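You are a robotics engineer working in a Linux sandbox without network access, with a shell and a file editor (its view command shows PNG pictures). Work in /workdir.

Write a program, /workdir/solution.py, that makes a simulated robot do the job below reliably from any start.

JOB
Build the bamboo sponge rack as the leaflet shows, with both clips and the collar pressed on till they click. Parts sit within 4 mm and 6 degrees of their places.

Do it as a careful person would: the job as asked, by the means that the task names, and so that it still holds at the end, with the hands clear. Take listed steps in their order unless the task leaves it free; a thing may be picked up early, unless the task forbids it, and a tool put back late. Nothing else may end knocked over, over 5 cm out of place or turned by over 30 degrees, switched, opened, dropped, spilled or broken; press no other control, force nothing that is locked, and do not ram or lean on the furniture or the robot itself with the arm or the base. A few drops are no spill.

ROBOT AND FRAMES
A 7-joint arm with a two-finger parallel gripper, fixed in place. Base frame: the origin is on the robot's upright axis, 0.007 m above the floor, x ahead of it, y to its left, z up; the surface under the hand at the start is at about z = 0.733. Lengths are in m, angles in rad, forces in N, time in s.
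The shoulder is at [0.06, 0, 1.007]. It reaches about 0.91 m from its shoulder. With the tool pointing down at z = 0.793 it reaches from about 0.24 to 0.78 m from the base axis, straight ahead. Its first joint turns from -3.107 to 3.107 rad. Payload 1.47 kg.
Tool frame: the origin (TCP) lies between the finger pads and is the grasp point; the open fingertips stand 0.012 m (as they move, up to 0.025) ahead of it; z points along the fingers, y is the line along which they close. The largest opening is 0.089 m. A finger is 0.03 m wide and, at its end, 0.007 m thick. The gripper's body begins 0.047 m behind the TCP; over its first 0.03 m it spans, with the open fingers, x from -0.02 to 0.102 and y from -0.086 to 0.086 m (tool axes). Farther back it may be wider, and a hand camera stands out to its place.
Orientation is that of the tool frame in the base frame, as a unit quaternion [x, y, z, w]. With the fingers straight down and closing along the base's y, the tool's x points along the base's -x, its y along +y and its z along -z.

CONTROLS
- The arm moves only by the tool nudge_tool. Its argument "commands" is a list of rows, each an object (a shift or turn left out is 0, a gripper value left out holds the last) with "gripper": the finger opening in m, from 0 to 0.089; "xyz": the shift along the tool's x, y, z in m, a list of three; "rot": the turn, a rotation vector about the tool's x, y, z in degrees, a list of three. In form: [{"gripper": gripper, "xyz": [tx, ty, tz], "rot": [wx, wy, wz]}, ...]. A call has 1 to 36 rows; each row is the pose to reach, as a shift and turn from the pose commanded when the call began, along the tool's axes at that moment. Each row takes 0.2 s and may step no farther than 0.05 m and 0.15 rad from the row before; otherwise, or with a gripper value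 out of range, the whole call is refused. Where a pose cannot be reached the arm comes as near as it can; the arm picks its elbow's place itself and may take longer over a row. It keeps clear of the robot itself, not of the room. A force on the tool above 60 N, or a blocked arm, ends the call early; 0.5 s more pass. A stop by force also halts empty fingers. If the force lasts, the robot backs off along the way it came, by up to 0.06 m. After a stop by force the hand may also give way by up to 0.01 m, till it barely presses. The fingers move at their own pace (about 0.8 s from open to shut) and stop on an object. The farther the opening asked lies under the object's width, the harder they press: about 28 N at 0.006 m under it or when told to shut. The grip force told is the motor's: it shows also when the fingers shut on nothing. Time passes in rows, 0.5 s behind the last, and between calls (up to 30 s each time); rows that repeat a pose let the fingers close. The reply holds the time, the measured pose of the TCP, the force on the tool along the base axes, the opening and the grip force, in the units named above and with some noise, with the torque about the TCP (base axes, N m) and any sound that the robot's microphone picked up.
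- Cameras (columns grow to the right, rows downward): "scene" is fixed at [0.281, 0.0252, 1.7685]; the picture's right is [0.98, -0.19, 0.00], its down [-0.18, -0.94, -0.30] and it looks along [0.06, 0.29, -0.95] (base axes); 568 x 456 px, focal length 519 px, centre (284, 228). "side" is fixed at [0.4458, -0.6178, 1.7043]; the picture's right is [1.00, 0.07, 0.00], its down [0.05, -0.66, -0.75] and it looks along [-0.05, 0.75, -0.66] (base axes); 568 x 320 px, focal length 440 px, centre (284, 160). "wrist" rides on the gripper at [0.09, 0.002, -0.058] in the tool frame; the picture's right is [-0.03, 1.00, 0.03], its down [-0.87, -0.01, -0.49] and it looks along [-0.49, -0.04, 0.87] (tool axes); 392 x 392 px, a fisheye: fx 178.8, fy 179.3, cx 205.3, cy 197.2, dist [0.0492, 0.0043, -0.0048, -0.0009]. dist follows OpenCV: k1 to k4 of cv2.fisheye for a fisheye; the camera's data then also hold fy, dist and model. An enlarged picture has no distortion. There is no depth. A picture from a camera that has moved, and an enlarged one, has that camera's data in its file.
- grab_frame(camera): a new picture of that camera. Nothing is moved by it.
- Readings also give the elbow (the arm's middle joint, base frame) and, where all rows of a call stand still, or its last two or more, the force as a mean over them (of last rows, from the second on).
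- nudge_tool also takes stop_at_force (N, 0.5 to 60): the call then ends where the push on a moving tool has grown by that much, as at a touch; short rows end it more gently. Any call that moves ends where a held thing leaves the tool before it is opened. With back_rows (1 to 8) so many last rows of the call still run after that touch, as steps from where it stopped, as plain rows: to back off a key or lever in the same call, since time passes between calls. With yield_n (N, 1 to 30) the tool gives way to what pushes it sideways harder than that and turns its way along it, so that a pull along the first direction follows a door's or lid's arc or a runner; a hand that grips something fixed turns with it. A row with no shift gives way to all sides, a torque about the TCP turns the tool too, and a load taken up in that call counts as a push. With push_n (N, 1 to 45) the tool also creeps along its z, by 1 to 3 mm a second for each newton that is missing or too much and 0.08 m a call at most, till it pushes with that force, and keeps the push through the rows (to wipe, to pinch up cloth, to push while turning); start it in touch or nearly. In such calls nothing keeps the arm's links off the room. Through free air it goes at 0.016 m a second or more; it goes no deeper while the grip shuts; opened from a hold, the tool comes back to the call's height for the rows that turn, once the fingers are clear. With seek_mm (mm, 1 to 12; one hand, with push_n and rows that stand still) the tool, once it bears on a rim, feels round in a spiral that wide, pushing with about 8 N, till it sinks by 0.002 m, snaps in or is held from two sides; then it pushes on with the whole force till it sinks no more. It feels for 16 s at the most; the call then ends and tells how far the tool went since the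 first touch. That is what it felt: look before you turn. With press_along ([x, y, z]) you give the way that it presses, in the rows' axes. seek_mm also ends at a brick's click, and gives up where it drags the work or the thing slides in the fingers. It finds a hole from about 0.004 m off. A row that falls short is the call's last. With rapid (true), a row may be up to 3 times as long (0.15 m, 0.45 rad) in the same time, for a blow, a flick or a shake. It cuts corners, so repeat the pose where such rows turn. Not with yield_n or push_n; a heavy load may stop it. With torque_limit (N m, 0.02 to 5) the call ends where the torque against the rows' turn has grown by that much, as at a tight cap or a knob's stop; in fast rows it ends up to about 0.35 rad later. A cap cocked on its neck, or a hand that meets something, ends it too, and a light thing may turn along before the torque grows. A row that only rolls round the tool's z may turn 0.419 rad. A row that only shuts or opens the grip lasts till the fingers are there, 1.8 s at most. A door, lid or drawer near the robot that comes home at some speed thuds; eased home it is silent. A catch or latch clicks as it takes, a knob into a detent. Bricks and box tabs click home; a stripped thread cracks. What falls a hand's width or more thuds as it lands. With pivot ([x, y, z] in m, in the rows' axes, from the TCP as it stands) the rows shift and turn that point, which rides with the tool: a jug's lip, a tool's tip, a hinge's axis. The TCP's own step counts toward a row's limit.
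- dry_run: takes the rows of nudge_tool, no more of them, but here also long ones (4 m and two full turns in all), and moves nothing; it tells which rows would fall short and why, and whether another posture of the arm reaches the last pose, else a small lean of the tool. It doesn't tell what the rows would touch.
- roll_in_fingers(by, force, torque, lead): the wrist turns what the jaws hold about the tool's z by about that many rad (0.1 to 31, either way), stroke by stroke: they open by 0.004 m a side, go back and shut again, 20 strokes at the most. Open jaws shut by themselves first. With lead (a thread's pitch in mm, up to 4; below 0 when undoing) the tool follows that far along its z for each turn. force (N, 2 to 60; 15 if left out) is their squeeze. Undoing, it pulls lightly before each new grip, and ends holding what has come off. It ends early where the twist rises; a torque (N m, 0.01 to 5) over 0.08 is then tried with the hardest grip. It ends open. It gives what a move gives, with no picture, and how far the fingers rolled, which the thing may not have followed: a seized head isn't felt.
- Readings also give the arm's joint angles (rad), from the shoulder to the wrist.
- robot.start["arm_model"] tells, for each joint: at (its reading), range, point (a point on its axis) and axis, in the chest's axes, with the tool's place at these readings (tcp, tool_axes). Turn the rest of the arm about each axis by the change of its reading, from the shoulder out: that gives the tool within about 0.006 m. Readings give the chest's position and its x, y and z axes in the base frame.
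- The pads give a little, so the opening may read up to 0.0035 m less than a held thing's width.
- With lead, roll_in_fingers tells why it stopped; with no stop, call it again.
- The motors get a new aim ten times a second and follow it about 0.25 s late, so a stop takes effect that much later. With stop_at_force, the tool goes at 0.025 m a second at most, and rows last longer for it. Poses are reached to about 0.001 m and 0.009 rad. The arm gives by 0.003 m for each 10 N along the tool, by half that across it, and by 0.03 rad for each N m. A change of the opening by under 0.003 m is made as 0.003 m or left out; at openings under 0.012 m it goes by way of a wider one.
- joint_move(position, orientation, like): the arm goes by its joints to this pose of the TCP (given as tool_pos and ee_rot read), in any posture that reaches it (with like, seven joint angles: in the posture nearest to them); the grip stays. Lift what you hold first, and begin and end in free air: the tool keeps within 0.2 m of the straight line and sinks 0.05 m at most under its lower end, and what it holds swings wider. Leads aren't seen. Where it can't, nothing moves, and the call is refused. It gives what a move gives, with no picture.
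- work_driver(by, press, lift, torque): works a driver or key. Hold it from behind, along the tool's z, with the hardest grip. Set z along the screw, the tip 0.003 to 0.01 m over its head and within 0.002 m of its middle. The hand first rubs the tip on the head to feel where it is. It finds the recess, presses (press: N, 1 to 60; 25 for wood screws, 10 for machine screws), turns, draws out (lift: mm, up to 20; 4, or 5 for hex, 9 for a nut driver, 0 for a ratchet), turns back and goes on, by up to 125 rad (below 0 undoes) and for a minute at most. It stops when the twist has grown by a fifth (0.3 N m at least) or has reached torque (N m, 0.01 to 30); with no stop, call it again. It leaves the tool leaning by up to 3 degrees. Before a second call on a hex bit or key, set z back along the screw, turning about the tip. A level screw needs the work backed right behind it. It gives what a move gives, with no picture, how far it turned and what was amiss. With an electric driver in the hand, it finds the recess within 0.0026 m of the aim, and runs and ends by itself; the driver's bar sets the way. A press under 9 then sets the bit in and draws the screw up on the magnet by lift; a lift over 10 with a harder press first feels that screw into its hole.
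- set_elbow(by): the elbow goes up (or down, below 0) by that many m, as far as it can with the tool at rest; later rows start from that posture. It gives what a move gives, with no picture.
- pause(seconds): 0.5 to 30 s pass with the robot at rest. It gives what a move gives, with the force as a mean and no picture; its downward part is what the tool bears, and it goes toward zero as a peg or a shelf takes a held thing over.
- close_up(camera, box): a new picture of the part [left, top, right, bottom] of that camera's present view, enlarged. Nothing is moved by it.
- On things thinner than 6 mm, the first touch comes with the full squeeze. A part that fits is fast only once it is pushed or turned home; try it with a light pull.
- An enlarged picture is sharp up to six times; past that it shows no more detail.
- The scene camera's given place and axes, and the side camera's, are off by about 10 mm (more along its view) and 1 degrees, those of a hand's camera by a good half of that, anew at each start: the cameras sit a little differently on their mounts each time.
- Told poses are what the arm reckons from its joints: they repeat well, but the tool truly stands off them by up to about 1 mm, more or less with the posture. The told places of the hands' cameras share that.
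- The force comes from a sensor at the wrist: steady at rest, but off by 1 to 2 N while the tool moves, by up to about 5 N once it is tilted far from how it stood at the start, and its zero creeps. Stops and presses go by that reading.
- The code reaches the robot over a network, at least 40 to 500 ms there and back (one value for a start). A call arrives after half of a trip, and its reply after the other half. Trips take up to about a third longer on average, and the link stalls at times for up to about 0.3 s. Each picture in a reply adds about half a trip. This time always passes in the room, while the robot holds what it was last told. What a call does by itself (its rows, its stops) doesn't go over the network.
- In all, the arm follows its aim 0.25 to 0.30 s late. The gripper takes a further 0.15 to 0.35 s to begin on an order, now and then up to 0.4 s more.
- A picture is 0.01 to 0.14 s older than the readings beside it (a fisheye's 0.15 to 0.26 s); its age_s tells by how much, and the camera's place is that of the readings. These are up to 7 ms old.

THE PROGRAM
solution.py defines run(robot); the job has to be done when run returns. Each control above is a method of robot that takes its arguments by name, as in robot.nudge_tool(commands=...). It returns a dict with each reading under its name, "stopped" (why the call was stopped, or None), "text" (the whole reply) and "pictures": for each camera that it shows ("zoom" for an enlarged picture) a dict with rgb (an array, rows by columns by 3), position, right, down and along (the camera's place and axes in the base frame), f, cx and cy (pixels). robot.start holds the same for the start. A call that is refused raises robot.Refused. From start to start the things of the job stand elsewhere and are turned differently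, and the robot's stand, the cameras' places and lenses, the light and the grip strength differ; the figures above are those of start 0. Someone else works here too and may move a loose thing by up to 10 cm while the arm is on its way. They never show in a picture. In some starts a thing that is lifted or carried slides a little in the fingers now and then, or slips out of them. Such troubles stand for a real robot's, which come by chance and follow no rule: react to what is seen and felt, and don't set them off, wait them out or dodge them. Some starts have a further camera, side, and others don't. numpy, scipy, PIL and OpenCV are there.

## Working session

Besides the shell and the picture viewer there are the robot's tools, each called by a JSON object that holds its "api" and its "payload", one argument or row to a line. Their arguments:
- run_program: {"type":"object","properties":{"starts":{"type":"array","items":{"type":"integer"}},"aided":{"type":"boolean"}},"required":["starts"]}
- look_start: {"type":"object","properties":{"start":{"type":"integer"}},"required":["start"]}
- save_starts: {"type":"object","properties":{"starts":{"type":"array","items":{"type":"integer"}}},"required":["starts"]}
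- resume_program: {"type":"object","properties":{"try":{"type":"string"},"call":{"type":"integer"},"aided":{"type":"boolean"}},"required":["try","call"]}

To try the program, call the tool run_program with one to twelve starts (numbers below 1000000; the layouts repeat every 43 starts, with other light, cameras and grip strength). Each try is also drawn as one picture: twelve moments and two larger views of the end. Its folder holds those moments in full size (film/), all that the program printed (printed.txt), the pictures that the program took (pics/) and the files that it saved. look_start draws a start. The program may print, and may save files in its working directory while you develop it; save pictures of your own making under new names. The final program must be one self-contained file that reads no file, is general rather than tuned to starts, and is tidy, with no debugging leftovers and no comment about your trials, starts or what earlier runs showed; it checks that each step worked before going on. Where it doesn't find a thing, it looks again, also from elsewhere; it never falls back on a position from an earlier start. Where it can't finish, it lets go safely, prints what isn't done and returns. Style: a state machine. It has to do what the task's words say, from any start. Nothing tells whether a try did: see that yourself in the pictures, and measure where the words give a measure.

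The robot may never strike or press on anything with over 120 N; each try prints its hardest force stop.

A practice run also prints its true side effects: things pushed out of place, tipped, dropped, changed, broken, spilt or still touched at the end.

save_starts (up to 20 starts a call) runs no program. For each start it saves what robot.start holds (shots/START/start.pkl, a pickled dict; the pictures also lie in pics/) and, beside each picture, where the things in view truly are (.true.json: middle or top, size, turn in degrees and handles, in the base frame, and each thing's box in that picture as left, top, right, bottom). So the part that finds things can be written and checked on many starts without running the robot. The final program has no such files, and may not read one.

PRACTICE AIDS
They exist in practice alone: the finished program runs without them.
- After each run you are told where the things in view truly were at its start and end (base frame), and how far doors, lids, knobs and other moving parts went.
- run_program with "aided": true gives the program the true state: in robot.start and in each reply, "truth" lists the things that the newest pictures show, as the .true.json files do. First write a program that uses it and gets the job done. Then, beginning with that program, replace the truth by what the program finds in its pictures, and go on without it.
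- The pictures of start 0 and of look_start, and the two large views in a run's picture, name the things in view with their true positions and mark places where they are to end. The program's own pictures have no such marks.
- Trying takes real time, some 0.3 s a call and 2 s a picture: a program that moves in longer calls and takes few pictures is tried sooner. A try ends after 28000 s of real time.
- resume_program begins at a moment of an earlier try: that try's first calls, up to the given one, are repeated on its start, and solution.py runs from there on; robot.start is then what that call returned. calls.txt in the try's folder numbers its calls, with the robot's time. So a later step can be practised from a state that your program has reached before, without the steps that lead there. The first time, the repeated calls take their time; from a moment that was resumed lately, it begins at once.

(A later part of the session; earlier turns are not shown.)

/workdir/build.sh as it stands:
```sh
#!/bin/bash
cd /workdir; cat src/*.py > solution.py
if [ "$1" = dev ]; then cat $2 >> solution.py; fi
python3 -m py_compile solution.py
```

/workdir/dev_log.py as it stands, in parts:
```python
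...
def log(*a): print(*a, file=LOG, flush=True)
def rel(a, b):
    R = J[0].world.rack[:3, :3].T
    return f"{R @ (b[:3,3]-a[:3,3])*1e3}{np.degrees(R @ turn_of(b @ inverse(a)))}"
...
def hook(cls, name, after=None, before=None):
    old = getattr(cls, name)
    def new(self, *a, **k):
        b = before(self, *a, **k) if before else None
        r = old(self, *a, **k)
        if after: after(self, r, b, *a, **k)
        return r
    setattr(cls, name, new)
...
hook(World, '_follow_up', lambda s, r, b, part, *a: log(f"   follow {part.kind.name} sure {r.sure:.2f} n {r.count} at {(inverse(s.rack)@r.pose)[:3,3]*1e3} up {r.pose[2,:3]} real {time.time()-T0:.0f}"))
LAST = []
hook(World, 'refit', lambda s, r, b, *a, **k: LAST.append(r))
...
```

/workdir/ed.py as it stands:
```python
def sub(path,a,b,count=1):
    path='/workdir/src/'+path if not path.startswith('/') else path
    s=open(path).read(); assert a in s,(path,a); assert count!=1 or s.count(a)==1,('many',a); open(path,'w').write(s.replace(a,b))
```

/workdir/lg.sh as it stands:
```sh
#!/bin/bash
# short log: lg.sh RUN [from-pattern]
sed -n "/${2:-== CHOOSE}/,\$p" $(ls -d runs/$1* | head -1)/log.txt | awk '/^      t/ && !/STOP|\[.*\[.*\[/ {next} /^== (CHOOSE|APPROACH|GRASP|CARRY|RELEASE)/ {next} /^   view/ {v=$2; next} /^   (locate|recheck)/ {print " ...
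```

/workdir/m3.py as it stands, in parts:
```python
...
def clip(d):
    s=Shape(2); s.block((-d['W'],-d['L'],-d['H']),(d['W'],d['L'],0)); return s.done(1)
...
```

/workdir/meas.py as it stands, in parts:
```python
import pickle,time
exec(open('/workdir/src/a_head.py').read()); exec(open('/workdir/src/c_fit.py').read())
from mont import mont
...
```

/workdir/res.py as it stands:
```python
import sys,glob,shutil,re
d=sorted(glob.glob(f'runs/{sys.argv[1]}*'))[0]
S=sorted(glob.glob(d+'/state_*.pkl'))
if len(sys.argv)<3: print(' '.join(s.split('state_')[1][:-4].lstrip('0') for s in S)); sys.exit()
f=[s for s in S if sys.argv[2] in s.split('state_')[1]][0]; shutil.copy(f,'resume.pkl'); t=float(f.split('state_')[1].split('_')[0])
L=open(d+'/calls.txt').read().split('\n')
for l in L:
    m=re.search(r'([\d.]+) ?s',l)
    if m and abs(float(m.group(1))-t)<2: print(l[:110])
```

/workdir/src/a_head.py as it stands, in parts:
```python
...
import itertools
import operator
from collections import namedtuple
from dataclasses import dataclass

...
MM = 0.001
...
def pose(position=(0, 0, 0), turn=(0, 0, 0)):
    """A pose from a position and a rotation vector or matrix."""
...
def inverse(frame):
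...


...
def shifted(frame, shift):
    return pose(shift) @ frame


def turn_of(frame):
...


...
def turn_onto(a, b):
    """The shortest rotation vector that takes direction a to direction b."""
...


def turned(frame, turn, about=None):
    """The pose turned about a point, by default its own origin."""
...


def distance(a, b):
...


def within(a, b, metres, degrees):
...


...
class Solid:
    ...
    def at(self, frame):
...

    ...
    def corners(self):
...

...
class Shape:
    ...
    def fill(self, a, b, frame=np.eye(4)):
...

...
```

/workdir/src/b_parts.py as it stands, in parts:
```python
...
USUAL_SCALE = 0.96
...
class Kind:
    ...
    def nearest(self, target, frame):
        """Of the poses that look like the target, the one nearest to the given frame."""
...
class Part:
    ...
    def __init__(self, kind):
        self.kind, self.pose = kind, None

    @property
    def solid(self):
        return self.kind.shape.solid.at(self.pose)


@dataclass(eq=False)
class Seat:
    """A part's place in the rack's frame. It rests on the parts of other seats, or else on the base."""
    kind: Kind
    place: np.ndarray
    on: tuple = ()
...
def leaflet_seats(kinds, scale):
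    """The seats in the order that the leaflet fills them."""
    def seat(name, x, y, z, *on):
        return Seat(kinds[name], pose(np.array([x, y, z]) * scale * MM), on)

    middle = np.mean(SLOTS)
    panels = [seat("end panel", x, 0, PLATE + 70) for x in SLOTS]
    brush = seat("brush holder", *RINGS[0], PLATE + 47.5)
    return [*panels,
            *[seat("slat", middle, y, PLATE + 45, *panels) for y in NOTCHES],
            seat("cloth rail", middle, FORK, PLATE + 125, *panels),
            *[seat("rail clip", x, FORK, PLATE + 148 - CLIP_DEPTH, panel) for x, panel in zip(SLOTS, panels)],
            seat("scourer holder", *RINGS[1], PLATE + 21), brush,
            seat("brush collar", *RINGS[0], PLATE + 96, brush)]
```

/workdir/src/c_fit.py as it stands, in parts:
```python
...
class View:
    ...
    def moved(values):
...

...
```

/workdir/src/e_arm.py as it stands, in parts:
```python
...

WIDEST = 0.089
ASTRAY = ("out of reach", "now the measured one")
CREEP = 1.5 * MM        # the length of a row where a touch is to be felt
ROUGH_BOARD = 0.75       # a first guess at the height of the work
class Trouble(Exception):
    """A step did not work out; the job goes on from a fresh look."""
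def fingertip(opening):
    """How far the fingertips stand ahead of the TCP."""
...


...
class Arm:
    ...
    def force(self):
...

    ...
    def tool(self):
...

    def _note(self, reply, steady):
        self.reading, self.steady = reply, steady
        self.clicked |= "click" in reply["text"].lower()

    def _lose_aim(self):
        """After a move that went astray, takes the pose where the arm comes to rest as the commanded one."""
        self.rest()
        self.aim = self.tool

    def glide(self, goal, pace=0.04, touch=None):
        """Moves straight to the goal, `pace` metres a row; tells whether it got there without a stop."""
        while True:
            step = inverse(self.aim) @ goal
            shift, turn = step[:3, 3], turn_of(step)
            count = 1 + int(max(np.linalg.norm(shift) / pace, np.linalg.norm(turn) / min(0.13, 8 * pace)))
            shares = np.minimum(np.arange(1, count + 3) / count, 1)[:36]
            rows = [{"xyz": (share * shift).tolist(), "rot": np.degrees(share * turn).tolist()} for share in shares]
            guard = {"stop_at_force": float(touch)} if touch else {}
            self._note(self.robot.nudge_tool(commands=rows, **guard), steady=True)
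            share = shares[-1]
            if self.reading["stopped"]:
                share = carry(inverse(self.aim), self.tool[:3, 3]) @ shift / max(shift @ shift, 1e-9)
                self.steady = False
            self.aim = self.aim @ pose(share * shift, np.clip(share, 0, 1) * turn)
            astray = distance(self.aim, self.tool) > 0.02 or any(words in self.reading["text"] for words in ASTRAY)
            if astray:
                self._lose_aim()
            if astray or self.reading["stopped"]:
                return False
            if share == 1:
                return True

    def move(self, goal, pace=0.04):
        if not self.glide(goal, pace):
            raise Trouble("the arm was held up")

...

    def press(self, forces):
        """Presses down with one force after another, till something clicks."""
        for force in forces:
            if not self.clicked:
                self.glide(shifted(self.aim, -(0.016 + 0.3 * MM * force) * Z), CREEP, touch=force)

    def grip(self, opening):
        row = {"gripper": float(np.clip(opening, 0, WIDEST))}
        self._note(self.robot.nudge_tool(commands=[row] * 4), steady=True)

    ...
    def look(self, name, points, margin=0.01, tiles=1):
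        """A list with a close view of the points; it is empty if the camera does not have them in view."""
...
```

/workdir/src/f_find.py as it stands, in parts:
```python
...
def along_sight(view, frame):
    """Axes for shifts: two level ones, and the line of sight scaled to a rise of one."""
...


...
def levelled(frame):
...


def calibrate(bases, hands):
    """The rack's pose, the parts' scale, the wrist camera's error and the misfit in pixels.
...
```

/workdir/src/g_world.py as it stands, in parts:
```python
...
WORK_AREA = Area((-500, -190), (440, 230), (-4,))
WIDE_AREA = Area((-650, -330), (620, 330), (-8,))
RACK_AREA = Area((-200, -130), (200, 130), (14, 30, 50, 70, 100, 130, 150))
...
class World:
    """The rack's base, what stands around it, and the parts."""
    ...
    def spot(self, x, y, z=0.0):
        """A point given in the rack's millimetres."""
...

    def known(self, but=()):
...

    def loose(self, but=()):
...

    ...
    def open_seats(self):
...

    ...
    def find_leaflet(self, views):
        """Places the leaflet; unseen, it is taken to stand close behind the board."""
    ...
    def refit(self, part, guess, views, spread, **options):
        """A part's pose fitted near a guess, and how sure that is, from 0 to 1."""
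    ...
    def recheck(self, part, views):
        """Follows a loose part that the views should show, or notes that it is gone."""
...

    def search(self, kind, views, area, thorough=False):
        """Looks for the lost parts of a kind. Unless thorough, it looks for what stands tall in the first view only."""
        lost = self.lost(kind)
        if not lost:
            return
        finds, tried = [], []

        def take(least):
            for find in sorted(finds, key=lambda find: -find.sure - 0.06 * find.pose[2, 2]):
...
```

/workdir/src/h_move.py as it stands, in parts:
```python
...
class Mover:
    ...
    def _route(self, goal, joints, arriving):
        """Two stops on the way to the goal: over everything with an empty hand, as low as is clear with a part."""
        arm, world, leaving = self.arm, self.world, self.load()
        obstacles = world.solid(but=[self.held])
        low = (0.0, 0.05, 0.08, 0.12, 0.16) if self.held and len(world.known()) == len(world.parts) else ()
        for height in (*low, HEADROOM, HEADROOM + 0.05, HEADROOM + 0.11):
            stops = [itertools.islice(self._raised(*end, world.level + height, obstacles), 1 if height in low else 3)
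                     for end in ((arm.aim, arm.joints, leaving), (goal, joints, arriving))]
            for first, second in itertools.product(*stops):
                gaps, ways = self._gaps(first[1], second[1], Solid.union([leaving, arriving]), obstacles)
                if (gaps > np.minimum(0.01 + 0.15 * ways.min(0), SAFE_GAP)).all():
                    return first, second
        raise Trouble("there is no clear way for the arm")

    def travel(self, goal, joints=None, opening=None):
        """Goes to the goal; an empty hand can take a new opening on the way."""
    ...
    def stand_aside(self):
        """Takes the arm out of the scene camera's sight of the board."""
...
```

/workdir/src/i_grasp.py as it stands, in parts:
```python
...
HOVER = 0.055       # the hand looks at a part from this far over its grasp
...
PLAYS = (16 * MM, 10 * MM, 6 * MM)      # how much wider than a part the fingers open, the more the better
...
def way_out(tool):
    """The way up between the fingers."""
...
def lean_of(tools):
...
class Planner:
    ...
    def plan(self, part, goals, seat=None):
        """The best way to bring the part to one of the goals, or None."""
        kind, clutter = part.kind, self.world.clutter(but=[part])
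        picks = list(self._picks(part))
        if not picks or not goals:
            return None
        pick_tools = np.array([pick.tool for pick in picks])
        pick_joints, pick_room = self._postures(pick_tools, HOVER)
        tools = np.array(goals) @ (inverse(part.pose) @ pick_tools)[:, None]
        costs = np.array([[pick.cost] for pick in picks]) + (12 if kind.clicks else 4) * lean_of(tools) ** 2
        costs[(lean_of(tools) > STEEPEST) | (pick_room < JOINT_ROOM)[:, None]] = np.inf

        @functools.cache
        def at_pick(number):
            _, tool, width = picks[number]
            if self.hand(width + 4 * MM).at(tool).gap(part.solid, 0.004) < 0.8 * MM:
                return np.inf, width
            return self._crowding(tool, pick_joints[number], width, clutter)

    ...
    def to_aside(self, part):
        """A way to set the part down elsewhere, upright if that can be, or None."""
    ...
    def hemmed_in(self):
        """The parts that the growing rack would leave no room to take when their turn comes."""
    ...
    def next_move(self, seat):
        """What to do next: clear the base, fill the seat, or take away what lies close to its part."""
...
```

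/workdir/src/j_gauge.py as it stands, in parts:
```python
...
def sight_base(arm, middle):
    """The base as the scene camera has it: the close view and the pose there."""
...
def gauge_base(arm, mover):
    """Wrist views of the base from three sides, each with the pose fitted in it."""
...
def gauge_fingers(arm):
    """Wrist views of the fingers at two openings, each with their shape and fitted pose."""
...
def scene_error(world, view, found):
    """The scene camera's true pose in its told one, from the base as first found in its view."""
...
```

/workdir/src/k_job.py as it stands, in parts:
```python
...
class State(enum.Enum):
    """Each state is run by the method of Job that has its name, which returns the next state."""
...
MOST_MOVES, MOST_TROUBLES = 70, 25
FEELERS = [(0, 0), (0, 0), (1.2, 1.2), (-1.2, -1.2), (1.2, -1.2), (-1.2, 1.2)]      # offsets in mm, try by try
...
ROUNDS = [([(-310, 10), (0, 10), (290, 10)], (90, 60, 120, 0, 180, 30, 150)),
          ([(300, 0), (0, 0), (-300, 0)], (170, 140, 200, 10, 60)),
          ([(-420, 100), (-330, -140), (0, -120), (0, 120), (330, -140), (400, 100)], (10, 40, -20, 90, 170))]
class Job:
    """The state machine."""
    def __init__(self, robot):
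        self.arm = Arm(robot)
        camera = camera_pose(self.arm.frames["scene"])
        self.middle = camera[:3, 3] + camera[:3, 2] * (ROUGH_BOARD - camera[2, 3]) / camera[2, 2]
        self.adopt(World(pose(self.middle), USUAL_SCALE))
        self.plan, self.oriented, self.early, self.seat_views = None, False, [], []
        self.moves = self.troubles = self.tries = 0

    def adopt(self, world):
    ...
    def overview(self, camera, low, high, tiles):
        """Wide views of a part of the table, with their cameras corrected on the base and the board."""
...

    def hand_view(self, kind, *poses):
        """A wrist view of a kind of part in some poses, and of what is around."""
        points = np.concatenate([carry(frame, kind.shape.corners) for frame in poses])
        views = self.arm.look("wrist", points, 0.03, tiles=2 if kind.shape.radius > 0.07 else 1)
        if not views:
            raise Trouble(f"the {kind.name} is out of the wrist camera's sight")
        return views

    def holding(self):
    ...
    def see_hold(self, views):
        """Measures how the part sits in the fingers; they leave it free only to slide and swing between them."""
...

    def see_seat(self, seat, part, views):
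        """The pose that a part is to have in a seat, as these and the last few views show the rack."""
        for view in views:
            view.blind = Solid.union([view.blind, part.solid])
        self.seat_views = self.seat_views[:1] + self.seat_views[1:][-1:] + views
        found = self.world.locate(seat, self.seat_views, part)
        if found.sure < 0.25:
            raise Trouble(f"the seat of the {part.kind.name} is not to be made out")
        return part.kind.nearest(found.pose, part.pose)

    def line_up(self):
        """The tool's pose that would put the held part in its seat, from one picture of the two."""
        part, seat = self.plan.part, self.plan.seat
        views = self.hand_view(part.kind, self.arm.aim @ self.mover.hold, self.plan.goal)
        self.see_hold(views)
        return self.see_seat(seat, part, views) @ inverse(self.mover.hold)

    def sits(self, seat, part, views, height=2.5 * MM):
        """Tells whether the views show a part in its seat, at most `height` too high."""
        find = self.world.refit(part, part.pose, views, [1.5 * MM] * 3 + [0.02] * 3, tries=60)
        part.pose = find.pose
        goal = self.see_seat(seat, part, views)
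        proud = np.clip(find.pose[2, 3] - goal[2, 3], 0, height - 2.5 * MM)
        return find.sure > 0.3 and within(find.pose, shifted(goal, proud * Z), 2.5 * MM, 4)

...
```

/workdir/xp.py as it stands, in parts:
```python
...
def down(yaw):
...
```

```bash
cd /workdir && ./lg.sh 015 | sed '/PLAN rail clip/q' | grep -v "^ hold\|==" | cut -c1-150;  sed -n '/PLAN rail clip/,/== SURVEY/p' runs/015_start1/log.txt | sed 's/  */ /g' | cut -c1-220
```

```text
 PLAN slat seat 2 cost 0.2 from [-409.2 -34.1 -1.5] to [-41.2 17.4 56.9] w 9 open 25/25 lean [0.1 0.1] tcp [0. -0. 19.7]
v1 recheck slat sure 0.80 n 142 moved [1.1 0.3 0.6][-0. 0.1 -0.1]
v2 locate sure 0.61 n 563 off [0. -0.6 -0.4][-0.3 -0.1 0.] part-seat [-0.1 -0. 41.][0.4 0.1 0.]
v3 locate sure 0.60 n 1058 off [0. -0.6 -0.3][-0.3 -0.1 0.1] part-seat [-0.3 -0.5 20.3][-0.1 0.1 -0.]
v4 locate sure 0.60 n 1426 off [0. -0.6 -0.1][-0.3 -0.2 0.1] part-seat [-0.2 0.4 0.1][0. 0.3 -0.]
v5 locate sure 0.59 n 1296 off [0. -0.5 -0.1][-0.3 -0.2 0.1] part-seat [-0.2 0.3 0.][0.1 0.1 -0.1]
 sits True sure 0.88
 PLAN slat seat 3 cost 1.8 from [-269.2 9.2 10.4] to [-41.2 -9.6 56.9] w 9 open 25/25 lean [0. 0.1] tcp [0. 0. 23.2]
v6 recheck slat sure 0.75 n 142 moved [0.7 -0.1 0.3][-0.1 0. -0.1]
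v7 locate sure 0.61 n 479 off [-0.1 -0.7 0.][-0.2 0. 0.1] part-seat [0.6 -0.4 40.6][0.2 -0. 0.2]
v8 locate sure 0.56 n 878 off [0. -0.8 0.][-0.1 0. 0.] part-seat [-0.1 -0.5 20.1][0.1 -0.1 0.2]
v9 locate sure 0.55 n 1232 off [-0.1 -0.8 0.1][0. -0. 0.1] part-seat [-0.4 0.2 0.1][0. 0.1 0.1]
v10 locate sure 0.52 n 1186 off [0. -0.6 0.1][-0.2 -0. 0.2] part-seat [-0.4 0.5 -0.][0.3 -0.2 -0.2]
 sits True sure 0.87
 PLAN slat seat 4 cost 1.9 from [-75.7 130.3 10.9] to [-41.2 -36.7 56.9] w 9 open 25/25 lean [0.2 0.1] tcp [0. 0. 23.2]
v11 recheck slat sure 0.61 n 142 moved [-0.1 -0.3 -0.3][0.2 0.1 0.1]
v12 locate sure 0.54 n 375 off [-0.3 -0.3 0.2][0.1 -0. 0.1] part-seat [-0.1 -0.4 41.][-0.1 0.1 0.1]
v13 locate sure 0.55 n 677 off [-0.3 -0.3 0.2][0.1 -0. 0.] part-seat [-0.4 -0.1 20.2][-0.1 0.1 0.2]
v14 locate sure 0.55 n 960 off [-0.2 -0.3 0.][-0.1 -0. 0.1] part-seat [-0.1 0.3 0.2][0.1 0.2 0.1]
v15 locate sure 0.53 n 1004 off [-0.1 -0.3 0.1][-0. 0.1 0.1] part-seat [-0.4 0.3 -0.][-0. -0.3 0.]
 sits True sure 0.86
 PLAN slat seat 5 cost 4.7 from [-188.1 9.4 10.7] to [-41.2 -63.7 56.9] w 9 open 25/15 lean [15. 14.9] tcp [23.9 0. 19.1]
v16 recheck slat sure 0.74 n 142 moved [0.6 0.1 -0.1][0.1 -0. -0.1]
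v17 locate sure 0.58 n 181 off [-0.4 -0.2 0.2][0.2 -0.7 -0.3] part-seat [-0. -0.1 40.1][-0.1 0.4 0.4]
v18 locate sure 0.55 n 339 off [-0. -0.5 -0.][0.1 -0.3 -0.3] part-seat [-0.4 -0.2 20.2][0. -0.4 -0.1]
v19 locate sure 0.54 n 542 off [0. -0.5 0.4][-0.1 -0.1 -0.2] part-seat [0.2 -0.1 -0.1][0.2 0.2 -0.]
v20 locate sure 0.50 n 606 off [0.1 -0.3 -0.1][-0.2 0. -0.2] part-seat [0. 0.1 0.4][0.4 0.2 -0.1]
 sits True sure 0.86
 PLAN cloth rail seat 6 cost 0.2 from [-351.2 9.2 7.8] to [-41.2 56.8 134.1] w 12 open 28/28 lean [0. 0.] tcp [-0. 0. 18.1]
v21 recheck cloth rail sure 0.68 n 188 moved [1.3 1.6 0.1][-0.2 -0. 0.]
v22 locate sure 0.49 n 509 off [0.3 0.1 -0.3][-0. -0. 0.] part-seat [-2. -1. 45.2][-0. 0.2 0.3]
v23 locate sure 0.51 n 981 off [0.4 0.2 -0.5][-0. -0.1 0.1] part-seat [0.2 -1. 24.2][0. -0. -0.2]
v24 locate sure 0.48 n 1417 off [0.2 -0.1 -0.4][-0. -0.2 -0.] part-seat [-0.1 -0.1 -0.8][0. -0. -0.1]
v25 locate sure 0.50 n 1465 off [0.1 -0.2 -0.2][-0.1 -0.1 -0.1] part-seat [0.1 0.1 -1.4][-0. -0.1 -0.1]
 sits True sure 0.61
 PLAN rail clip seat 7 cost 0.4 from [252.6 -70.4 8.3] to [-123.2 56.8 148.6] w 45 open 61/61 lean [0.1 0.] tcp [0. 0. 18.3]
 PLAN rail clip seat 7 cost 0.4 from [252.6 -70.4 8.3] to [-123.2 56.8 148.6] w 45 open 61/61 lean [0.1 0. ] tcp [ 0. 0. 18.3]
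== APPROACH real 300 sim 388.8
 t 392.1 at [-40.4 57.2 207.1] F [-0.1 -0.1 -0.8] w 61.1 
 t 395.1 at [252.9 -70.4 200.9] F [-0.1 -0.1 -0.6] w 61.1 
 t 396.4 at [252.8 -70.6 81.7] F [-0.5 -0.4 -0.8] w 61.1 
 t 397.7 at [252.7 -70.4 82.1] F [ 0. 0.1 -0.8] w 61.1 
 view 26 wrist (392, 392)
 recheck rail clip sure 0.81 n 103 moved [ 0.1 0. -0.6][0.1 0. 0.3]
== GRASP real 304 sim 397.7
 t 399.4 at [252.3 -70.8 69.9] F [-0.1 -0.2 -0.6] w 61.1 
 t 403.6 at [252.8 -70.1 26. ] F [ 0. 0. -0.4] w 61.1 
 t 405.7 at [252.8 -70.2 26.1] F [ 0.1 0. -0.3] w 45.2 
 t 408.3 at [252.7 -70.5 56.3] F [-0.2 -0.3 -0.9] w 45.2 
== CARRY real 311 sim 408.3
 t 410.2 at [252.4 -70.4 206.5] F [-0.1 -0.2 -0.9] w 45.2 
 t 412.9 at [-123.4 56.8 205.7] F [ 0. -0.1 -0.6] w 45.2 
 t 413.8 at [-123.5 57.4 199.4] F [-0.4 -0.2 -0.7] w 45.2 
== INSERT real 318 sim 413.8
 t 415.0 at [-123.4 57.3 199.6] F [-0.2 -0.4 -0.6] w 45.2 
 view 27 wrist (392, 392)
 hold sure [0.61] n 103 change [-1.1 0.3 0.7][ 0.1 0.3 -0.1]
 locate sure 0.48 n 287 off [0.2 1.2 0.2][-0.3 -0. 0.3] part-seat [-1.3 -0.5 31.7][ 0.6 -0.4 0. ]
 t 417.6 at [-122.1 58.4 179.9] F [-0.5 -0.1 -0.6] w 45.2 
 view 28 wrist (392, 392)
 hold sure [0.69] n 87 change [-0.3 0.2 0.1][ 0.1 0.4 -0. ]
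 locate sure 0.47 n 511 off [0.4 1.3 0.5][-0.3 -0. 0.2] part-seat [-0.4 0.5 11.9][ 0.1 -0.3 0.1]
 t 419.6 at [-121. 58.7 178.2] F [-0.1 -0.3 -0.4] w 45.2 
 t 422.4 at [-121.6 58.6 169.5] F [-1.7 -1.4 4.3] w 45.2 
 view 29 wrist (392, 392)
 hold sure [0.66] n 87 change [-0.1 0. 0.1][0.1 0. 0. ]
 locate sure 0.43 n 705 off [0.4 1.4 0.6][-0.2 -0.1 0.2] part-seat [-0.1 0.6 0.9][ 0.3 -0.3 0.1]
== RELEASE real 329 sim 422.4
 t 424.2 at [-121.7 58.4 169.6] F [-1. -0.7 0.1] w 45.2 
 t 426.2 at [-121.7 58.4 169.6] F [-0.3 -0.2 -0.8] w 60.8 
 t 428.6 at [-121.9 58.5 224.7] F [-0.3 -0.3 -0.7] w 60.8 
== CHECK real 334 sim 428.6
 view 30 wrist (392, 392)
 locate sure 0.44 n 690 off [0.4 1.3 0.5][-0.2 -0.1 0.2] part-seat [0.4 0.1 1.5][ 0.4 -0.9 0.7]
 sits True sure 0.79
== PRESS real 335 sim 428.6
 t 431.4 at [-121.9 58.5 224.5] F [-0.3 -0.1 -0.5] w 0.0 
 t 433.4 at [-122.1 58.6 187.9] F [-0.3 -0.1 -0.5] w 0.0 
 t 437.3 at [-123.4 60.7 182. ] F [-0.3 -0.4 -0.4] w 0.0 STOP stopped in row 16: touch ['heard: snap']
 t 441.9 at [-124.5 68.4 181.6] F [-0.3 -0.3 0.3] w 0.0 STOP stopped in row 19: touch 
 t 447.0 at [-125.4 76.4 181. ] F [-0.5 -1.4 34.9] w 0.0 
 t 448.2 at [-125.4 76.4 181. ] F [-0.7 -1.4 34.8] w 0.0 
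 t 450.4 at [-121.4 52.5 197.8] F [-0.2 -0.2 -0.5] w 0.0 
 t 451.6 at [-121.5 52.6 197.8] F [-0.4 -0.2 -0.5] w 0.0 
 TROUBLE
== RECOVER real 360 sim 451.6
 t 454.1 at [-122. 52.6 227.4] F [-0.3 -0.1 -0.6] w 0.0 
== SURVEY real 361 sim 454.1
 PLAN rail clip seat 7 cost 0.2 from [-123.6 56.6 148.4] to [-123.2 56.8 148.6] w 45 open 61/61 lean [0.7 0.7] tcp [ 0.2 -0. 18.3]
== APPROACH real 381 sim 477.2
 t 482.4 at [269.5 -22.8 269.2] F [-0.2 -0.3 -0.8] w 60.8 
 t 484.4 at [-124.4 55.7 221.4] F [-0.3 0. -0.5] w 60.8 
 t 485.6 at [-123.7 55.7 221.7] F [-0.4 -0.1 -0.4] w 60.8 
 view 35 wrist (392, 392)
 recheck rail clip sure 0.77 n 103 moved [ 0.6 -0.5 1.1][-0.2 0.7 -0. ]
== GRASP real 385 sim 485.6
 t 487.3 at [-122.6 55.3 212. ] F [-0.4 -0.2 -0.5] w 60.8 
 t 491.4 at [-122.4 55.6 167.4] F [-0.3 -0.2 0. ] w 60.8 
 t 493.6 at [-122.3 56. 167.8] F [0.9 1.1 0.3] w 45.2 
 t 496.1 at [-122. 55.9 197.5] F [ 1. -1.9 -2.4] w 45.2 
== CARRY real 395 sim 496.1
 t 497.2 at [-121.6 57.1 199.4] F [ 1.9 -2.7 -2.9] w 45.2 
== INSERT real 398 sim 497.2
 t 498.4 at [-121.7 57.1 199.6] F [ 1.9 -2.8 -3. ] w 45.2 
 view 36 wrist (392, 392)
 hold sure [0.53, 0.53, 0.54] n 103 change [-0.7 -0. 1. ][ 0.1 -0.2 -0.1]
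 locate sure 0.23 n 366 off [ 0.4 -0.6 -1.1][ 0.1 -0.1 -0.1] part-seat [ 1.5 0.4 32.7][-0.2 -0.4 0.7]
 TROUBLE
```

```bash
cd /workdir
python3 res.py 015 413.8_INS; cat > /tmp/exp.py <<'E'
def _rel(self):
    arm=self.arm
    for f in (5,8,11,14,17,20,24,28,34,40):
        arm._note(arm.robot.nudge_tool(commands=[{}]*5,push_n=f),True); log(f, np.degrees(turn_of(arm.tool@inverse(arm.aim))), arm.reading['ft_torque'])
    log(arm.reading['text'])
    arm._note(arm.robot.nudge_tool(commands=[{}]*5),True)
    arm._note(arm.robot.nudge_tool(commands=[{}]*5,push_n=1),True)
    arm._note(arm.robot.nudge_tool(commands=[{}]*5,push_n=1),True)
    arm.grip(.06)
    return State.DONE
Job.release=_rel
E
cat dev_log.py /tmp/exp.py > /tmp/d.py; ./build.sh dev /tmp/d.py
```

```text
273 412.9 s joint_move
274 413.8 s joint_move
275 415.0 s pause
276 415.3 s close_up
```

{"api": "resume_program", "payload": {
  "try": "015_start1",
  "call": 274
}}

```text
start 1: the program ran to its end; ended at 447 s after 22 calls; force stops 0; side effects: the hand isn't clear of rack clip1; picture: runs/016_start1/film.png
truly, at the start (base frame, m): end panel middle [0.604, 0.201, 0.813], turned 130.0 degrees; end panel middle [0.635, 0.164, 0.813], turned 130.0 degrees; slat middle [0.325, 0.459, 0.756], turned -140.0 degrees; slat middle [0.49, 0.45, 0.756], turned 132.0 degrees; slat middle [0.273, 0.521, 0.756], turned 18.0 degrees; slat middle [0.151, 0.6, 0.745], turned -155.0 degrees; cloth rail middle [0.221, 0.584, 0.754], turned -140.0 degrees; brush holder middle [0.734, 0.152, 0.791], turned 58.0 degrees; scourer holder middle [0.686, 0.064, 0.766], turned 80.0 degrees; rail clip middle [0.593, 0.317, 0.753], turned -60.0 degrees; rail clip middle [0.547, 0.069, 0.753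], turned 169.0 degrees; brush collar middle [0.581, 0.007, 0.754], turned 123.0 degrees; rack base middle [0.439, 0.308, 0.761], turned -50.0 degrees; rack parts board middle [0.446, 0.314, 0.748], turned -50.0 degrees
truly, at the end (base frame, m): end panel middle [0.465, 0.277, 0.827], turned -50.0 degrees; end panel middle [0.36, 0.403, 0.827], turned -50.0 degrees; slat middle [0.364, 0.299, 0.803], turned 130.0 degrees; slat middle [0.385, 0.317, 0.803], turned 130.0 degrees; slat middle [0.406, 0.334, 0.803], turned -50.0 degrees; slat middle [0.426, 0.352, 0.803], turned 130.0 degrees; cloth rail middle [0.456, 0.377, 0.88], turned 130.0 degrees; brush holder middle [0.734, 0.152, 0.791], turned 58.0 degrees; scourer holder middle [0.686, 0.064, 0.766], turned 80.0 degrees; rail clip middle [0.594, 0.317, 0.753], turned -60.0 degrees; rail clip middle [0.404, 0.44, 0.895], turned 130.0 degrees; brush collar middle [0.581, 0.007, 0.754], turned 123.0 degrees; rack base middle [0.439, 0.308, 0.761], turned -50.0 degrees; rack parts board middle [0.446, 0.314, 0.748], turned -50.0 degrees; rack leaflet middle [0.666, 0.57, 0.867], turned -62.0 degrees
real 287 troubles 0 open 5
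```

```bash
cd /workdir && sed 's/  */ /g' runs/016*/log.txt | cut -c1-240 | tail -48
```

```text
 locate sure 0.50 n 289 off [-0.1 1.2 0. ][-0.3 -0.1 0.3] part-seat [-1. -0.7 32. ][ 0.6 -0.3 -0. ]
 t 417.1 at [-122.3 58.6 179.5] F [-0.3 -0.3 -0.8] w 45.2 
 view 2 wrist (392, 392)
 hold sure [0.69] n 87 change [-0.3 0.1 0.3][ 0.1 0.1 -0. ]
 locate sure 0.46 n 510 off [-0. 1.3 0.1][-0.2 -0. 0.3] part-seat [-0.4 0.8 11.5][ 0.1 -0. -0. ]
 t 419.1 at [-122.5 58.8 177.5] F [-0.3 -0.2 -0.7] w 45.2 
 t 421.9 at [-122.1 58.6 169.3] F [-1.7 -1.1 4.3] w 45.2 
 view 3 wrist (392, 392)
 hold sure [0.68] n 87 change [-0.1 0. 0.1][0.1 0. 0. ]
 locate sure 0.43 n 703 off [0. 1.4 0.3][-0.2 -0.1 0.3] part-seat [0. 0.6 1.1][0.2 0. 0. ]
== RELEASE real 237 sim 421.9
 t 424.0 at [-122.3 59.2 169.3] F [-1.8 -1.6 4.6] w 45.2 
5 [ 0.1 -0. -0. ] [-0.01, -0.01, 0.01]
 t 425.8 at [-122.5 60. 169.3] F [-2.1 -1.8 8.6] w 45.2 
8 [ 0.2 -0.1 -0. ] [-0.08, 0.01, 0.01]
 t 427.5 at [-122.9 60.4 169.3] F [-2.4 -2.2 10.9] w 45.2 
11 [ 0.3 -0.1 -0. ] [-0.09, 0.01, 0.01]
 t 429.3 at [-122.4 60.2 169.2] F [-2.8 -2.3 13.8] w 45.2 
14 [ 0.4 -0.3 -0. ] [-0.05, 0.01, 0.0]
 t 431.1 at [-122.8 60.7 169.1] F [-3.1 -2.7 17.8] w 45.2 
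17 [ 0.6 -0.4 -0. ] [-0.06, 0.06, -0.01]
 t 432.9 at [-122. 59.9 168.2] F [-4.9 -5.7 20.2] w 45.2 ['heard: snap']
20 [-0.1 0.1 -0. ] [-0.47, 0.3, -0.01]
 t 434.6 at [-122.2 59.8 168.1] F [-5.4 -6.5 24.4] w 45.2 
24 [-0.1 0.1 -0. ] [-0.55, 0.34, -0.01]
 t 436.4 at [-122.4 60.3 168.1] F [-6.6 -7.7 28.6] w 45.2 
28 [-0.2 -0. -0. ] [-0.69, 0.38, 0.0]
 t 438.2 at [-122.7 60.3 168. ] F [-7.5 -9.2 34.4] w 45.2 
34 [-0.1 0.1 -0. ] [-0.77, 0.54, 0.0]
 t 439.9 at [-123.2 63.7 166.8] F [-5.5 -5.9 37.3] w 45.5 
40 [ 0.9 -0.7 -0. ] [-0.42, 0.26, -0.01]
time_s: 439.9
tool_pos: [0.4086, 0.4436, 0.9125]
ee_rot: [0.907, -0.422, -0.003, -0.007]
ft_force: [-5.5, -5.9, 37.3]
mean force: [-6.91, -7.72, 36.9]
ft_torque: [-0.42, 0.26, -0.01]
grip_width: 0.0455
finger_force: 26.9
joint angles: [0.885, 0.356, 0.019, 1.744, 0.002, 1.031, 1.773]
elbow: [0.1551, 0.1178, 1.2629]
joints allow a turn about the tool's z of: [1.396, -5.411]
chest position: [-0.0006, -0.0005, 1.007]
chest axes: [[1.0, 0.0, 0.0006], [0.0, 1.0, 0.0007], [-0.0006, -0.0007, 1.0]]
 t 441.7 at [-123.2 63.7 166.7] F [-5.6 -5.9 37.1] w 45.5 
 t 443.5 at [-122.4 61.2 167. ] F [2.4 3. 0.1] w 45.5 
 t 445.3 at [-122.4 61.1 167. ] F [1.9 2.5 1.6] w 45.5 
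 t 447.2 at [-122.3 58.6 163.9] F [-0.3 -0.2 -0.3] w 60.1 
```

```bash
cd /workdir
grep -n "def press" -A6 src/e_arm.py; python3 - <<'E'
from ed import sub
s=open('src/e_arm.py').read()
a=s.index('    def press(self'); b=s.index('    def grip(self')
s=s[:a]+'''    def press(self, depth):
        """Presses down step by step, giving way to the side, till a click, the full force or the depth; then eases off."""
        start = self.aim
        while not self.clicked and self.force[2] < PRESS_FORCE and start[2, 3] - self.tool[2, 3] < depth:
            give = np.clip(0.6 * self.force[:2], -2, 2)
            if distance(self.aim, start) > 0.06 or not self.glide(shifted(self.aim, np.append(give, -3.5) * MM), CREEP):
                break
        self.move(start, 3 * CREEP)

'''+s[b:]
open('src/e_arm.py','w').write(s)
sub('e_arm.py','WIDEST = 0.089\n','WIDEST = 0.089\nPRESS_FORCE = 45.0\n')
sub('e_arm.py','''self.clicked |= "click" in reply["text"].lower()''','''self.clicked |= bool(re.search("heard.*(click|snap)", reply["text"]))''')
sub('a_head.py','import operator\n','import operator\nimport re\n')
sub('e_arm.py','''            astray = distance(self.aim, self.tool) > 0.02 or any(words in self.reading["text"] for words in ASTRAY)
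''','''            astray = (distance(self.aim, self.tool) > 0.015 + 1.5 * MM * np.linalg.norm(self.force)
                      or re.search("out of reach|now the measured one", self.reading["text"]))
''')
sub('e_arm.py','ASTRAY = ("out of reach", "now the measured one")\n','')
s=open('src/e_arm.py').read()
a=s.index('            share = shares[-1]\n'); b=s.index('    def move(self')
s=s[:a]+'''            self.aim = self.aim @ pose(shares[-1] * shift, shares[-1] * turn)
            astray = distance(self.aim, self.tool) > 0.015 + 1.5 * MM * np.linalg.norm(self.force)
            if astray or self.reading["stopped"] or "out of reach" in self.reading["text"]:
                self._lose_aim()
                return False
            if shares[-1] == 1:
                return True

'''+s[b:]
open('src/e_arm.py','w').write(s)
sub('e_arm.py','After a move that went astray, takes','After a move that fell short, takes')
sub('b_parts.py','PLATE + 125','PLATE + 124')
sub('b_parts.py','''        self.kind, self.pose = kind, None
''','''        self.kind, self.pose = kind, None
        self.clicked, self.failures = False, 0
''')
sub('h_move.py','(0.0, 0.05, 0.08, 0.12, 0.16)','(0.035, 0.055, 0.08, 0.12, 0.16)')
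sub('i_grasp.py','''        costs[(lean_of(tools)''','''        costs += np.random.default_rng(part.failures).uniform(0, 3 * part.failures, (len(picks), 1))
        costs[(lean_of(tools)''')
sub('i_grasp.py','''to one of the goals, or None."""''','''to one of the goals, or None. After a failure it tries other grasps."""''')
sub('g_world.py','''    def search(self''','''    def verify(self, seat, views):
        """Empties a seat if the views show that its part has left it."""
        part = seat.part
        find = self.refit(part, part.pose, views, [1.5 * MM] * 3 + [0.015] * 3)
        if find.count > 0.2 * len(part.kind.shape.points):
            if find.sure < 0.25 or not within(part.kind.nearest(find.pose, part.pose), part.pose, 4 * MM, 6):
                seat.part, part.pose = None, find.pose if find.sure > 0.4 else None
        return find

    def search(self''')
s=open('src/k_job.py').read()
a=s.index('    def sits(self')
s=s[:a]+'''    def sits(self, views):
        """Tells whether the views show the part in its seat, or ready to be pressed into it."""
        part = self.plan.part
        find = self.world.refit(part, part.pose, views, [1.5 * MM] * 3 + [0.02] * 3, tries=60)
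        part.pose = find.pose
        return find.sure > 0.3 and part.is_in(self.see_seat(views))

    def watch_tall_parts(self):
        """Notes if a part that stands in a carried one's way has been moved."""
        world = self.world
        tall = [part for part in world.loose(but=[self.plan.part]) if part.solid.corners()[:, 2].max() > world.level + 0.03]
        if tall:
            points = np.concatenate([part.solid.corners() for part in tall])
            views = self.arm.look("scene", points) + self.arm.look("wrist", points)
            for part in tall if views else ():
                world.recheck(part, views)
                self.stale |= part.pose is None

    # States

    def orient(self):
        arm = self.arm
        self.mover.stand_aside()
        view, found = sight_base(arm, self.middle)
        rise = (self.middle[2] - found[2, 3]) * along_sight(view, found)[:, 2]
        self.adopt(World(levelled(shifted(found, rise)), USUAL_SCALE))
        rack, scale, error, misfit = calibrate(gauge_base(arm, self.mover), gauge_fingers(arm))
        if misfit > 3:
            raise Trouble("the views of the base do not agree")
        self.adopt(World(rack, scale))
        self.mover.stand_aside()
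        arm.errors = {"wrist": error, "scene": scene_error(self.world, view, found)}
        behind = [self.world.spot(x, y, z) for x in (-340, 340) for y, z in ((150, 0), (460, 270))]
        self.world.find_leaflet(arm.look("scene", behind, 0, tiles=2))
        self.oriented = True
        return State.SURVEY

    def survey(self):
        world = self.world
        for effort, (stations, yaws) in enumerate(ROUNDS):
            area = WIDE_AREA if effort == 2 else WORK_AREA
            views = self.look_around(area, stations, yaws)
            if not effort:
                world.refresh(views)
            for kind in world.kinds.values():
                world.search(kind, views, area, thorough=effort > 0)
            for kind in world.kinds.values() if self.moves or effort else ():
                world.search(kind, views, RACK_AREA)
            if len(world.known()) == len(world.parts):
                break
        self.early, self.stale = self.planner.hemmed_in(), False
        return State.CHOOSE

    def choose(self):
        seats = self.world.open_seats()
        self.plan, self.seat_views, self.tries = None, [], 0
        self.moves += 1
        if self.moves > MOST_MOVES:
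            return State.GIVE_UP
        if not seats:
            return State.INSPECT
        if self.stale:
            return State.SURVEY
        while self.early and not self.plan:
            self.plan = self.planner.to_aside(self.early.pop())
        self.plan = self.plan or self.planner.next_move(seats[0])
        if not self.plan:
            self.troubles += MOST_TROUBLES // 4
            raise Trouble(f"no {seats[0].kind.name} is to be had")
        return State.APPROACH

    def approach(self):
        plan, part = self.plan, self.plan.part
        expected = part.pose
        tool = expected @ inverse(plan.hold)
        self.mover.travel(shifted(tool, HOVER * way_out(tool)), opening=plan.opening)
        self.watch_tall_parts()
        views = self.hand_view(expected)
        self.world.recheck(part, views)
        if part.pose is None:
            raise Trouble(f"the {part.kind.name} is no longer there")
        if plan.seat and distance(part.pose, plan.goal) < 0.01 and self.sits(views):
            return State.CHECK
        self.origin = part.pose = part.kind.nearest(part.pose, expected)
        return State.GRASP if within(part.pose, expected, 4 * MM, 6) else State.CHOOSE

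    def grasp(self):
        arm, plan, part = self.arm, self.plan, self.plan.part
        tool = part.pose @ inverse(plan.hold)
        arm.move(shifted(tool, 0.8 * HOVER * way_out(tool)))
        if not arm.glide(tool, 2 * CREEP, touch=6):
            arm.move(shifted(arm.aim, MM * Z))
            if distance(arm.aim, tool) > 4 * MM:
                raise Trouble(f"the fingers met something at the {part.kind.name}")
        arm.grip(plan.width - 0.01)
        self.mover.held, self.mover.hold = part, inverse(arm.aim) @ part.pose
        if not self.holding():
            raise Trouble(f"the fingers missed the {part.kind.name}")
        if not arm.glide(shifted(arm.aim, 0.03 * Z), 3 * CREEP, touch=15):
            raise Trouble(f"the {part.kind.name} did not come up")
        return State.CARRY

    def carry(self):
        goal = shifted(self.plan.goal, (self.plan.part.kind.entry + 0.025) * Z)
        self.mover.travel(goal @ inverse(self.mover.hold))
        return State.INSERT if self.plan.seat else State.SET_DOWN

    def insert(self):
        arm, part = self.arm, self.plan.part
        over = (part.kind.entry + 4 * MM) * Z
        goal = self.line_up()
        for _ in range(3):
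            arm.glide(shifted(goal, over), 3 * CREEP, touch=6)
            goal = self.line_up()
            if within(arm.tool, shifted(goal, over), 1.5 * MM, 1):
                break
        goal = shifted(goal, self.world.rack[:3, :2] @ FEELERS[self.tries] * MM)
        arm.move(shifted(goal, over - 2 * MM * Z), CREEP)
        arm.clicked = False
        arm.glide(shifted(goal, -2 * MM * Z), CREEP, touch=6)
        goal = self.line_up()
        if part.is_in(goal @ self.mover.hold):
            if part.kind.clicks and lean_of(goal) < np.radians(20):
                arm.press(arm.tool[2, 3] - goal[2, 3] + 2.5 * MM)
            part.clicked = arm.clicked
            return State.RELEASE
        self.tries += 1
        arm.move(shifted(arm.aim, over), 3 * CREEP)
        if self.tries == len(FEELERS):
            raise Trouble(f"the {part.kind.name} does not go in")
        return State.INSERT

    def set_down(self):
        arm, part = self.arm, self.plan.part
        self.see_hold(self.hand_view(arm.aim @ self.mover.hold))
        goal = part.kind.nearest(self.plan.goal, part.pose) @ inverse(self.mover.hold)
        if arm.glide(shifted(goal, 0.006 * Z), 3 * CREEP, touch=5):
            arm.glide(shifted(goal, -0.02 * Z), CREEP / 2, touch=2.5)
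        return State.RELEASE

    def release(self):
        arm, part = self.arm, self.plan.part
        part.pose = arm.tool @ self.mover.hold
        if distance(arm.aim, arm.tool) > MM:
            arm.move(arm.tool)
        arm.grip(self.plan.release)
        self.mover.held = None
        arm.move(shifted(arm.aim, HOVER * way_out(arm.aim)), 0.01)
        return State.CHECK if self.plan.seat else State.CHOOSE

    def check(self):
        part = self.plan.part
        if not self.sits(self.hand_view(part.pose)):
            raise Trouble(f"the {part.kind.name} is not in its seat")
        if part.kind.clicks and not part.clicked and part.presses < 2:
            return State.PRESS
        self.world.fill(self.plan.seat, part)
        return State.CHOOSE

    def press(self):
        arm, part = self.arm, self.plan.part
        hover = arm.aim
        arm.grip(part.kind.press_opening * self.world.scale)
        top = part.pose[:3, 3] + (part.kind.shape.corners[:, 2].max() + fingertip(arm.opening)) * Z
        tool = pose(top, turned(hover, turn_onto(hover[:3, 2], -Z))[:3, :3])
        arm.move(shifted(tool, 0.02 * Z))
        arm.clicked = False
        arm.glide(shifted(tool, -3 * MM * Z), CREEP, touch=6)
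        arm.press(part.kind.entry)
        part.clicked, part.presses = arm.clicked, part.presses + 1
        arm.move(shifted(tool, 0.02 * Z), 0.01)
        arm.move(hover)
        arm.grip(self.plan.release)
        return State.CHECK

    def inspect(self):
        self.world.refresh(self.look_around(RACK_AREA, [(-60, 0), (70, 0)], ROUNDS[0][1]))
        return State.SURVEY if self.world.open_seats() else State.FINISH

    def recover(self):
        """A part that is still held goes back to where it was taken from, or else straight down."""
        plan, self.stale = self.plan, True
        if plan:
            plan.part.failures += 1
        if self.holding() and plan.goal is not self.origin:
            self.plan = plan._replace(goal=self.origin, seat=None, release=plan.opening)
            self.arm.glide(shifted(self.arm.aim, 0.02 * Z), 3 * CREEP, touch=15)
            return State.CARRY
        self.let_go()
        return State.SURVEY if self.oriented else State.ORIENT

    def let_go(self):
        arm, part = self.arm, self.mover.held
        if part:
            self.mover.held = None
            if arm.opening > max(self.plan.width - 0.007, 0.003):
                arm.glide(shifted(arm.aim, -0.3 * Z), 2 * CREEP, touch=4)
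            arm.grip(max(self.plan.opening, arm.opening + PLAYS[-1]))
        arm.glide(shifted(arm.aim, 0.03 * way_out(arm.aim)), 3 * CREEP, touch=15)

    def give_up(self):
        self.let_go()
        return State.FINISH

    def finish(self):
        for seat in self.world.seats:
            if seat.part is None:
                print(f"Not done: a {seat.kind.name} is not in its place.")
            elif seat.kind.clicks and not seat.part.clicked:
                print(f"Not sure: a {seat.kind.name} is in its place, but was not heard to click.")
        self.mover.stand_aside()
        return State.DONE


def run(robot):
    Job(robot).run()
'''
open('src/k_job.py','w').write(s)
sub('k_job.py','''    def hand_view(self, kind, *poses):
        """A wrist view of a kind of part in some poses, and of what is around."""
''','''    def look_around(self, area, stations, yaws):
        """The scene camera's view of an area, and the wrist camera's from some stations."""
        self.mover.stand_aside()
        views = self.overview("scene", area.low, area.high, tiles=2 if area is RACK_AREA else 3)
        for station in np.array(stations):
            if self.mover.view(self.world.spot(*station), 0.36, yaws):
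                views += self.overview("wrist", station - 200, station + 200, tiles=2)
        return views

    def hand_view(self, *poses):
        """A wrist view of the part at hand in some poses, and of what is around."""
        kind = self.plan.part.kind
''')
sub('k_job.py','''    def see_seat(self, seat, part, views):
        """The pose that a part is to have in a seat, as these and the last few views show the rack."""
''','''    def see_seat(self, views):
        """The pose that the part is to have in its seat, as these and the last few views show the rack."""
        part, seat = self.plan.part, self.plan.seat
''')
sub('k_job.py','''        part, seat = self.plan.part, self.plan.seat
        views = self.hand_view(part.kind, self.arm.aim @ self.mover.hold, self.plan.goal)
        self.see_hold(views)
        return self.see_seat(seat, part, views) @ inverse(self.mover.hold)''','''        views = self.hand_view(self.arm.aim @ self.mover.hold, self.plan.goal)
        self.see_hold(views)
        return self.see_seat(views) @ inverse(self.mover.hold)''')
sub('k_job.py','self.plan, self.oriented, self.early, self.seat_views = None, False, [], []','''self.plan = self.origin = None          # the move at hand, and where its part was taken from
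        self.early, self.seat_views = [], []    # parts to move before the rack hems them in; views of the seat
        self.oriented = self.stale = False      # stale: something may have moved since the last survey''')
sub('b_parts.py','self.clicked, self.failures = False, 0','self.clicked, self.presses, self.failures = False, 0, 0')
sub('b_parts.py','''        return self.kind.shape.solid.at(self.pose)

''','''        return self.kind.shape.solid.at(self.pose)

    def is_in(self, goal):
        """Whether it has its seated pose; one that has yet to click may stand a little proud."""
        proud = np.clip(self.pose[2, 3] - goal[2, 3], 0, 2 * MM * (self.kind.clicks and not self.clicked))
        return within(self.pose, shifted(goal, proud * Z), 2.5 * MM, min(4.5, np.degrees(3 * MM / self.kind.shape.radius)))

''')
s=open('src/g_world.py').read()
a=s.index('    def verify(self'); b=s.index('    def search(self')
s=s[:b]+'''    def refresh(self, views):
        for part in self.loose():
            self.recheck(part, views)
        for seat in self.seats:
            if seat.part:
                self.verify(seat, views)

'''+s[b:]
open('src/g_world.py','w').write(s)
sub('/workdir/dev_log.py',"LAST = []","""hook(World, 'verify', lambda s, r, b, seat, views: log(f"   verify {seat.kind.name} sure {r.sure:.2f} n {r.count} off {rel(b, seat.kind.nearest(r.pose,b))}"), lambda s, seat, views: seat.part.pose)
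LAST = []""")
E
./build.sh dev dev_log.py
```

```text
145:    def press(self, forces):
146-        """Presses down with one force after another, till something clicks."""
147-        for force in forces:
148-            if not self.clicked:
149-                self.glide(shifted(self.aim, -(0.016 + 0.3 * MM * force) * Z), CREEP, touch=force)
150-
151-    def grip(self, opening):
```

{"api": "resume_program", "payload": {
  "try": "015_start1",
  "call": 274
}}

```text
start 1: the program ran to its end; ended at 553 s after 103 calls; force stops 0; side effects: none; picture: runs/017_start1/film.png
truly, at the start (base frame, m): end panel middle [0.604, 0.201, 0.813], turned 130.0 degrees; end panel middle [0.635, 0.164, 0.813], turned 130.0 degrees; slat middle [0.325, 0.459, 0.756], turned -140.0 degrees; slat middle [0.49, 0.45, 0.756], turned 132.0 degrees; slat middle [0.273, 0.521, 0.756], turned 18.0 degrees; slat middle [0.151, 0.6, 0.745], turned -155.0 degrees; cloth rail middle [0.221, 0.584, 0.754], turned -140.0 degrees; brush holder middle [0.734, 0.152, 0.791], turned 58.0 degrees; scourer holder middle [0.686, 0.064, 0.766], turned 80.0 degrees; rail clip middle [0.593, 0.317, 0.753], turned -60.0 degrees; rail clip middle [0.547, 0.069, 0.753], turned 169.0 degrees; brush collar middle [0.581, 0.007, 0.754], turned 123.0 degrees; rack base middle [0.439, 0.308, 0.761], turned -50.0 degrees; rack parts board middle [0.446, 0.314, 0.748], turned -50.0 degrees
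truly, at the end (base frame, m): end panel middle [0.465, 0.277, 0.827], turned -50.0 degrees; end panel middle [0.36, 0.403, 0.827], turned -50.0 degrees; slat middle [0.364, 0.299, 0.803], turned 130.0 degrees; slat middle [0.385, 0.317, 0.803], turned 130.0 degrees; slat middle [0.405, 0.334, 0.803], turned -50.0 degrees; slat middle [0.426, 0.351, 0.803], turned 130.0 degrees; cloth rail middle [0.455, 0.377, 0.88], turned 130.0 degrees; brush holder middle [0.734, 0.152, 0.791], turned 58.0 degrees; scourer holder middle [0.677, 0.129, 0.766], turned 79.0 degrees; rail clip middle [0.509, 0.313, 0.897], turned -50.0 degrees; rail clip middle [0.404, 0.44, 0.895], turned 130.0 degrees; brush collar middle [0.581, 0.007, 0.754], turned 123.0 degrees; rack base middle [0.439, 0.308, 0.761], turned -50.0 degrees; rack parts board middle [0.446, 0.314, 0.748], turned -50.0 degrees
Could not take the part and lift it: the fingers met something at the rail clip.
Could not go over the part and look at it: the scourer holder is no longer there.
real 151 troubles 2 open 3
```

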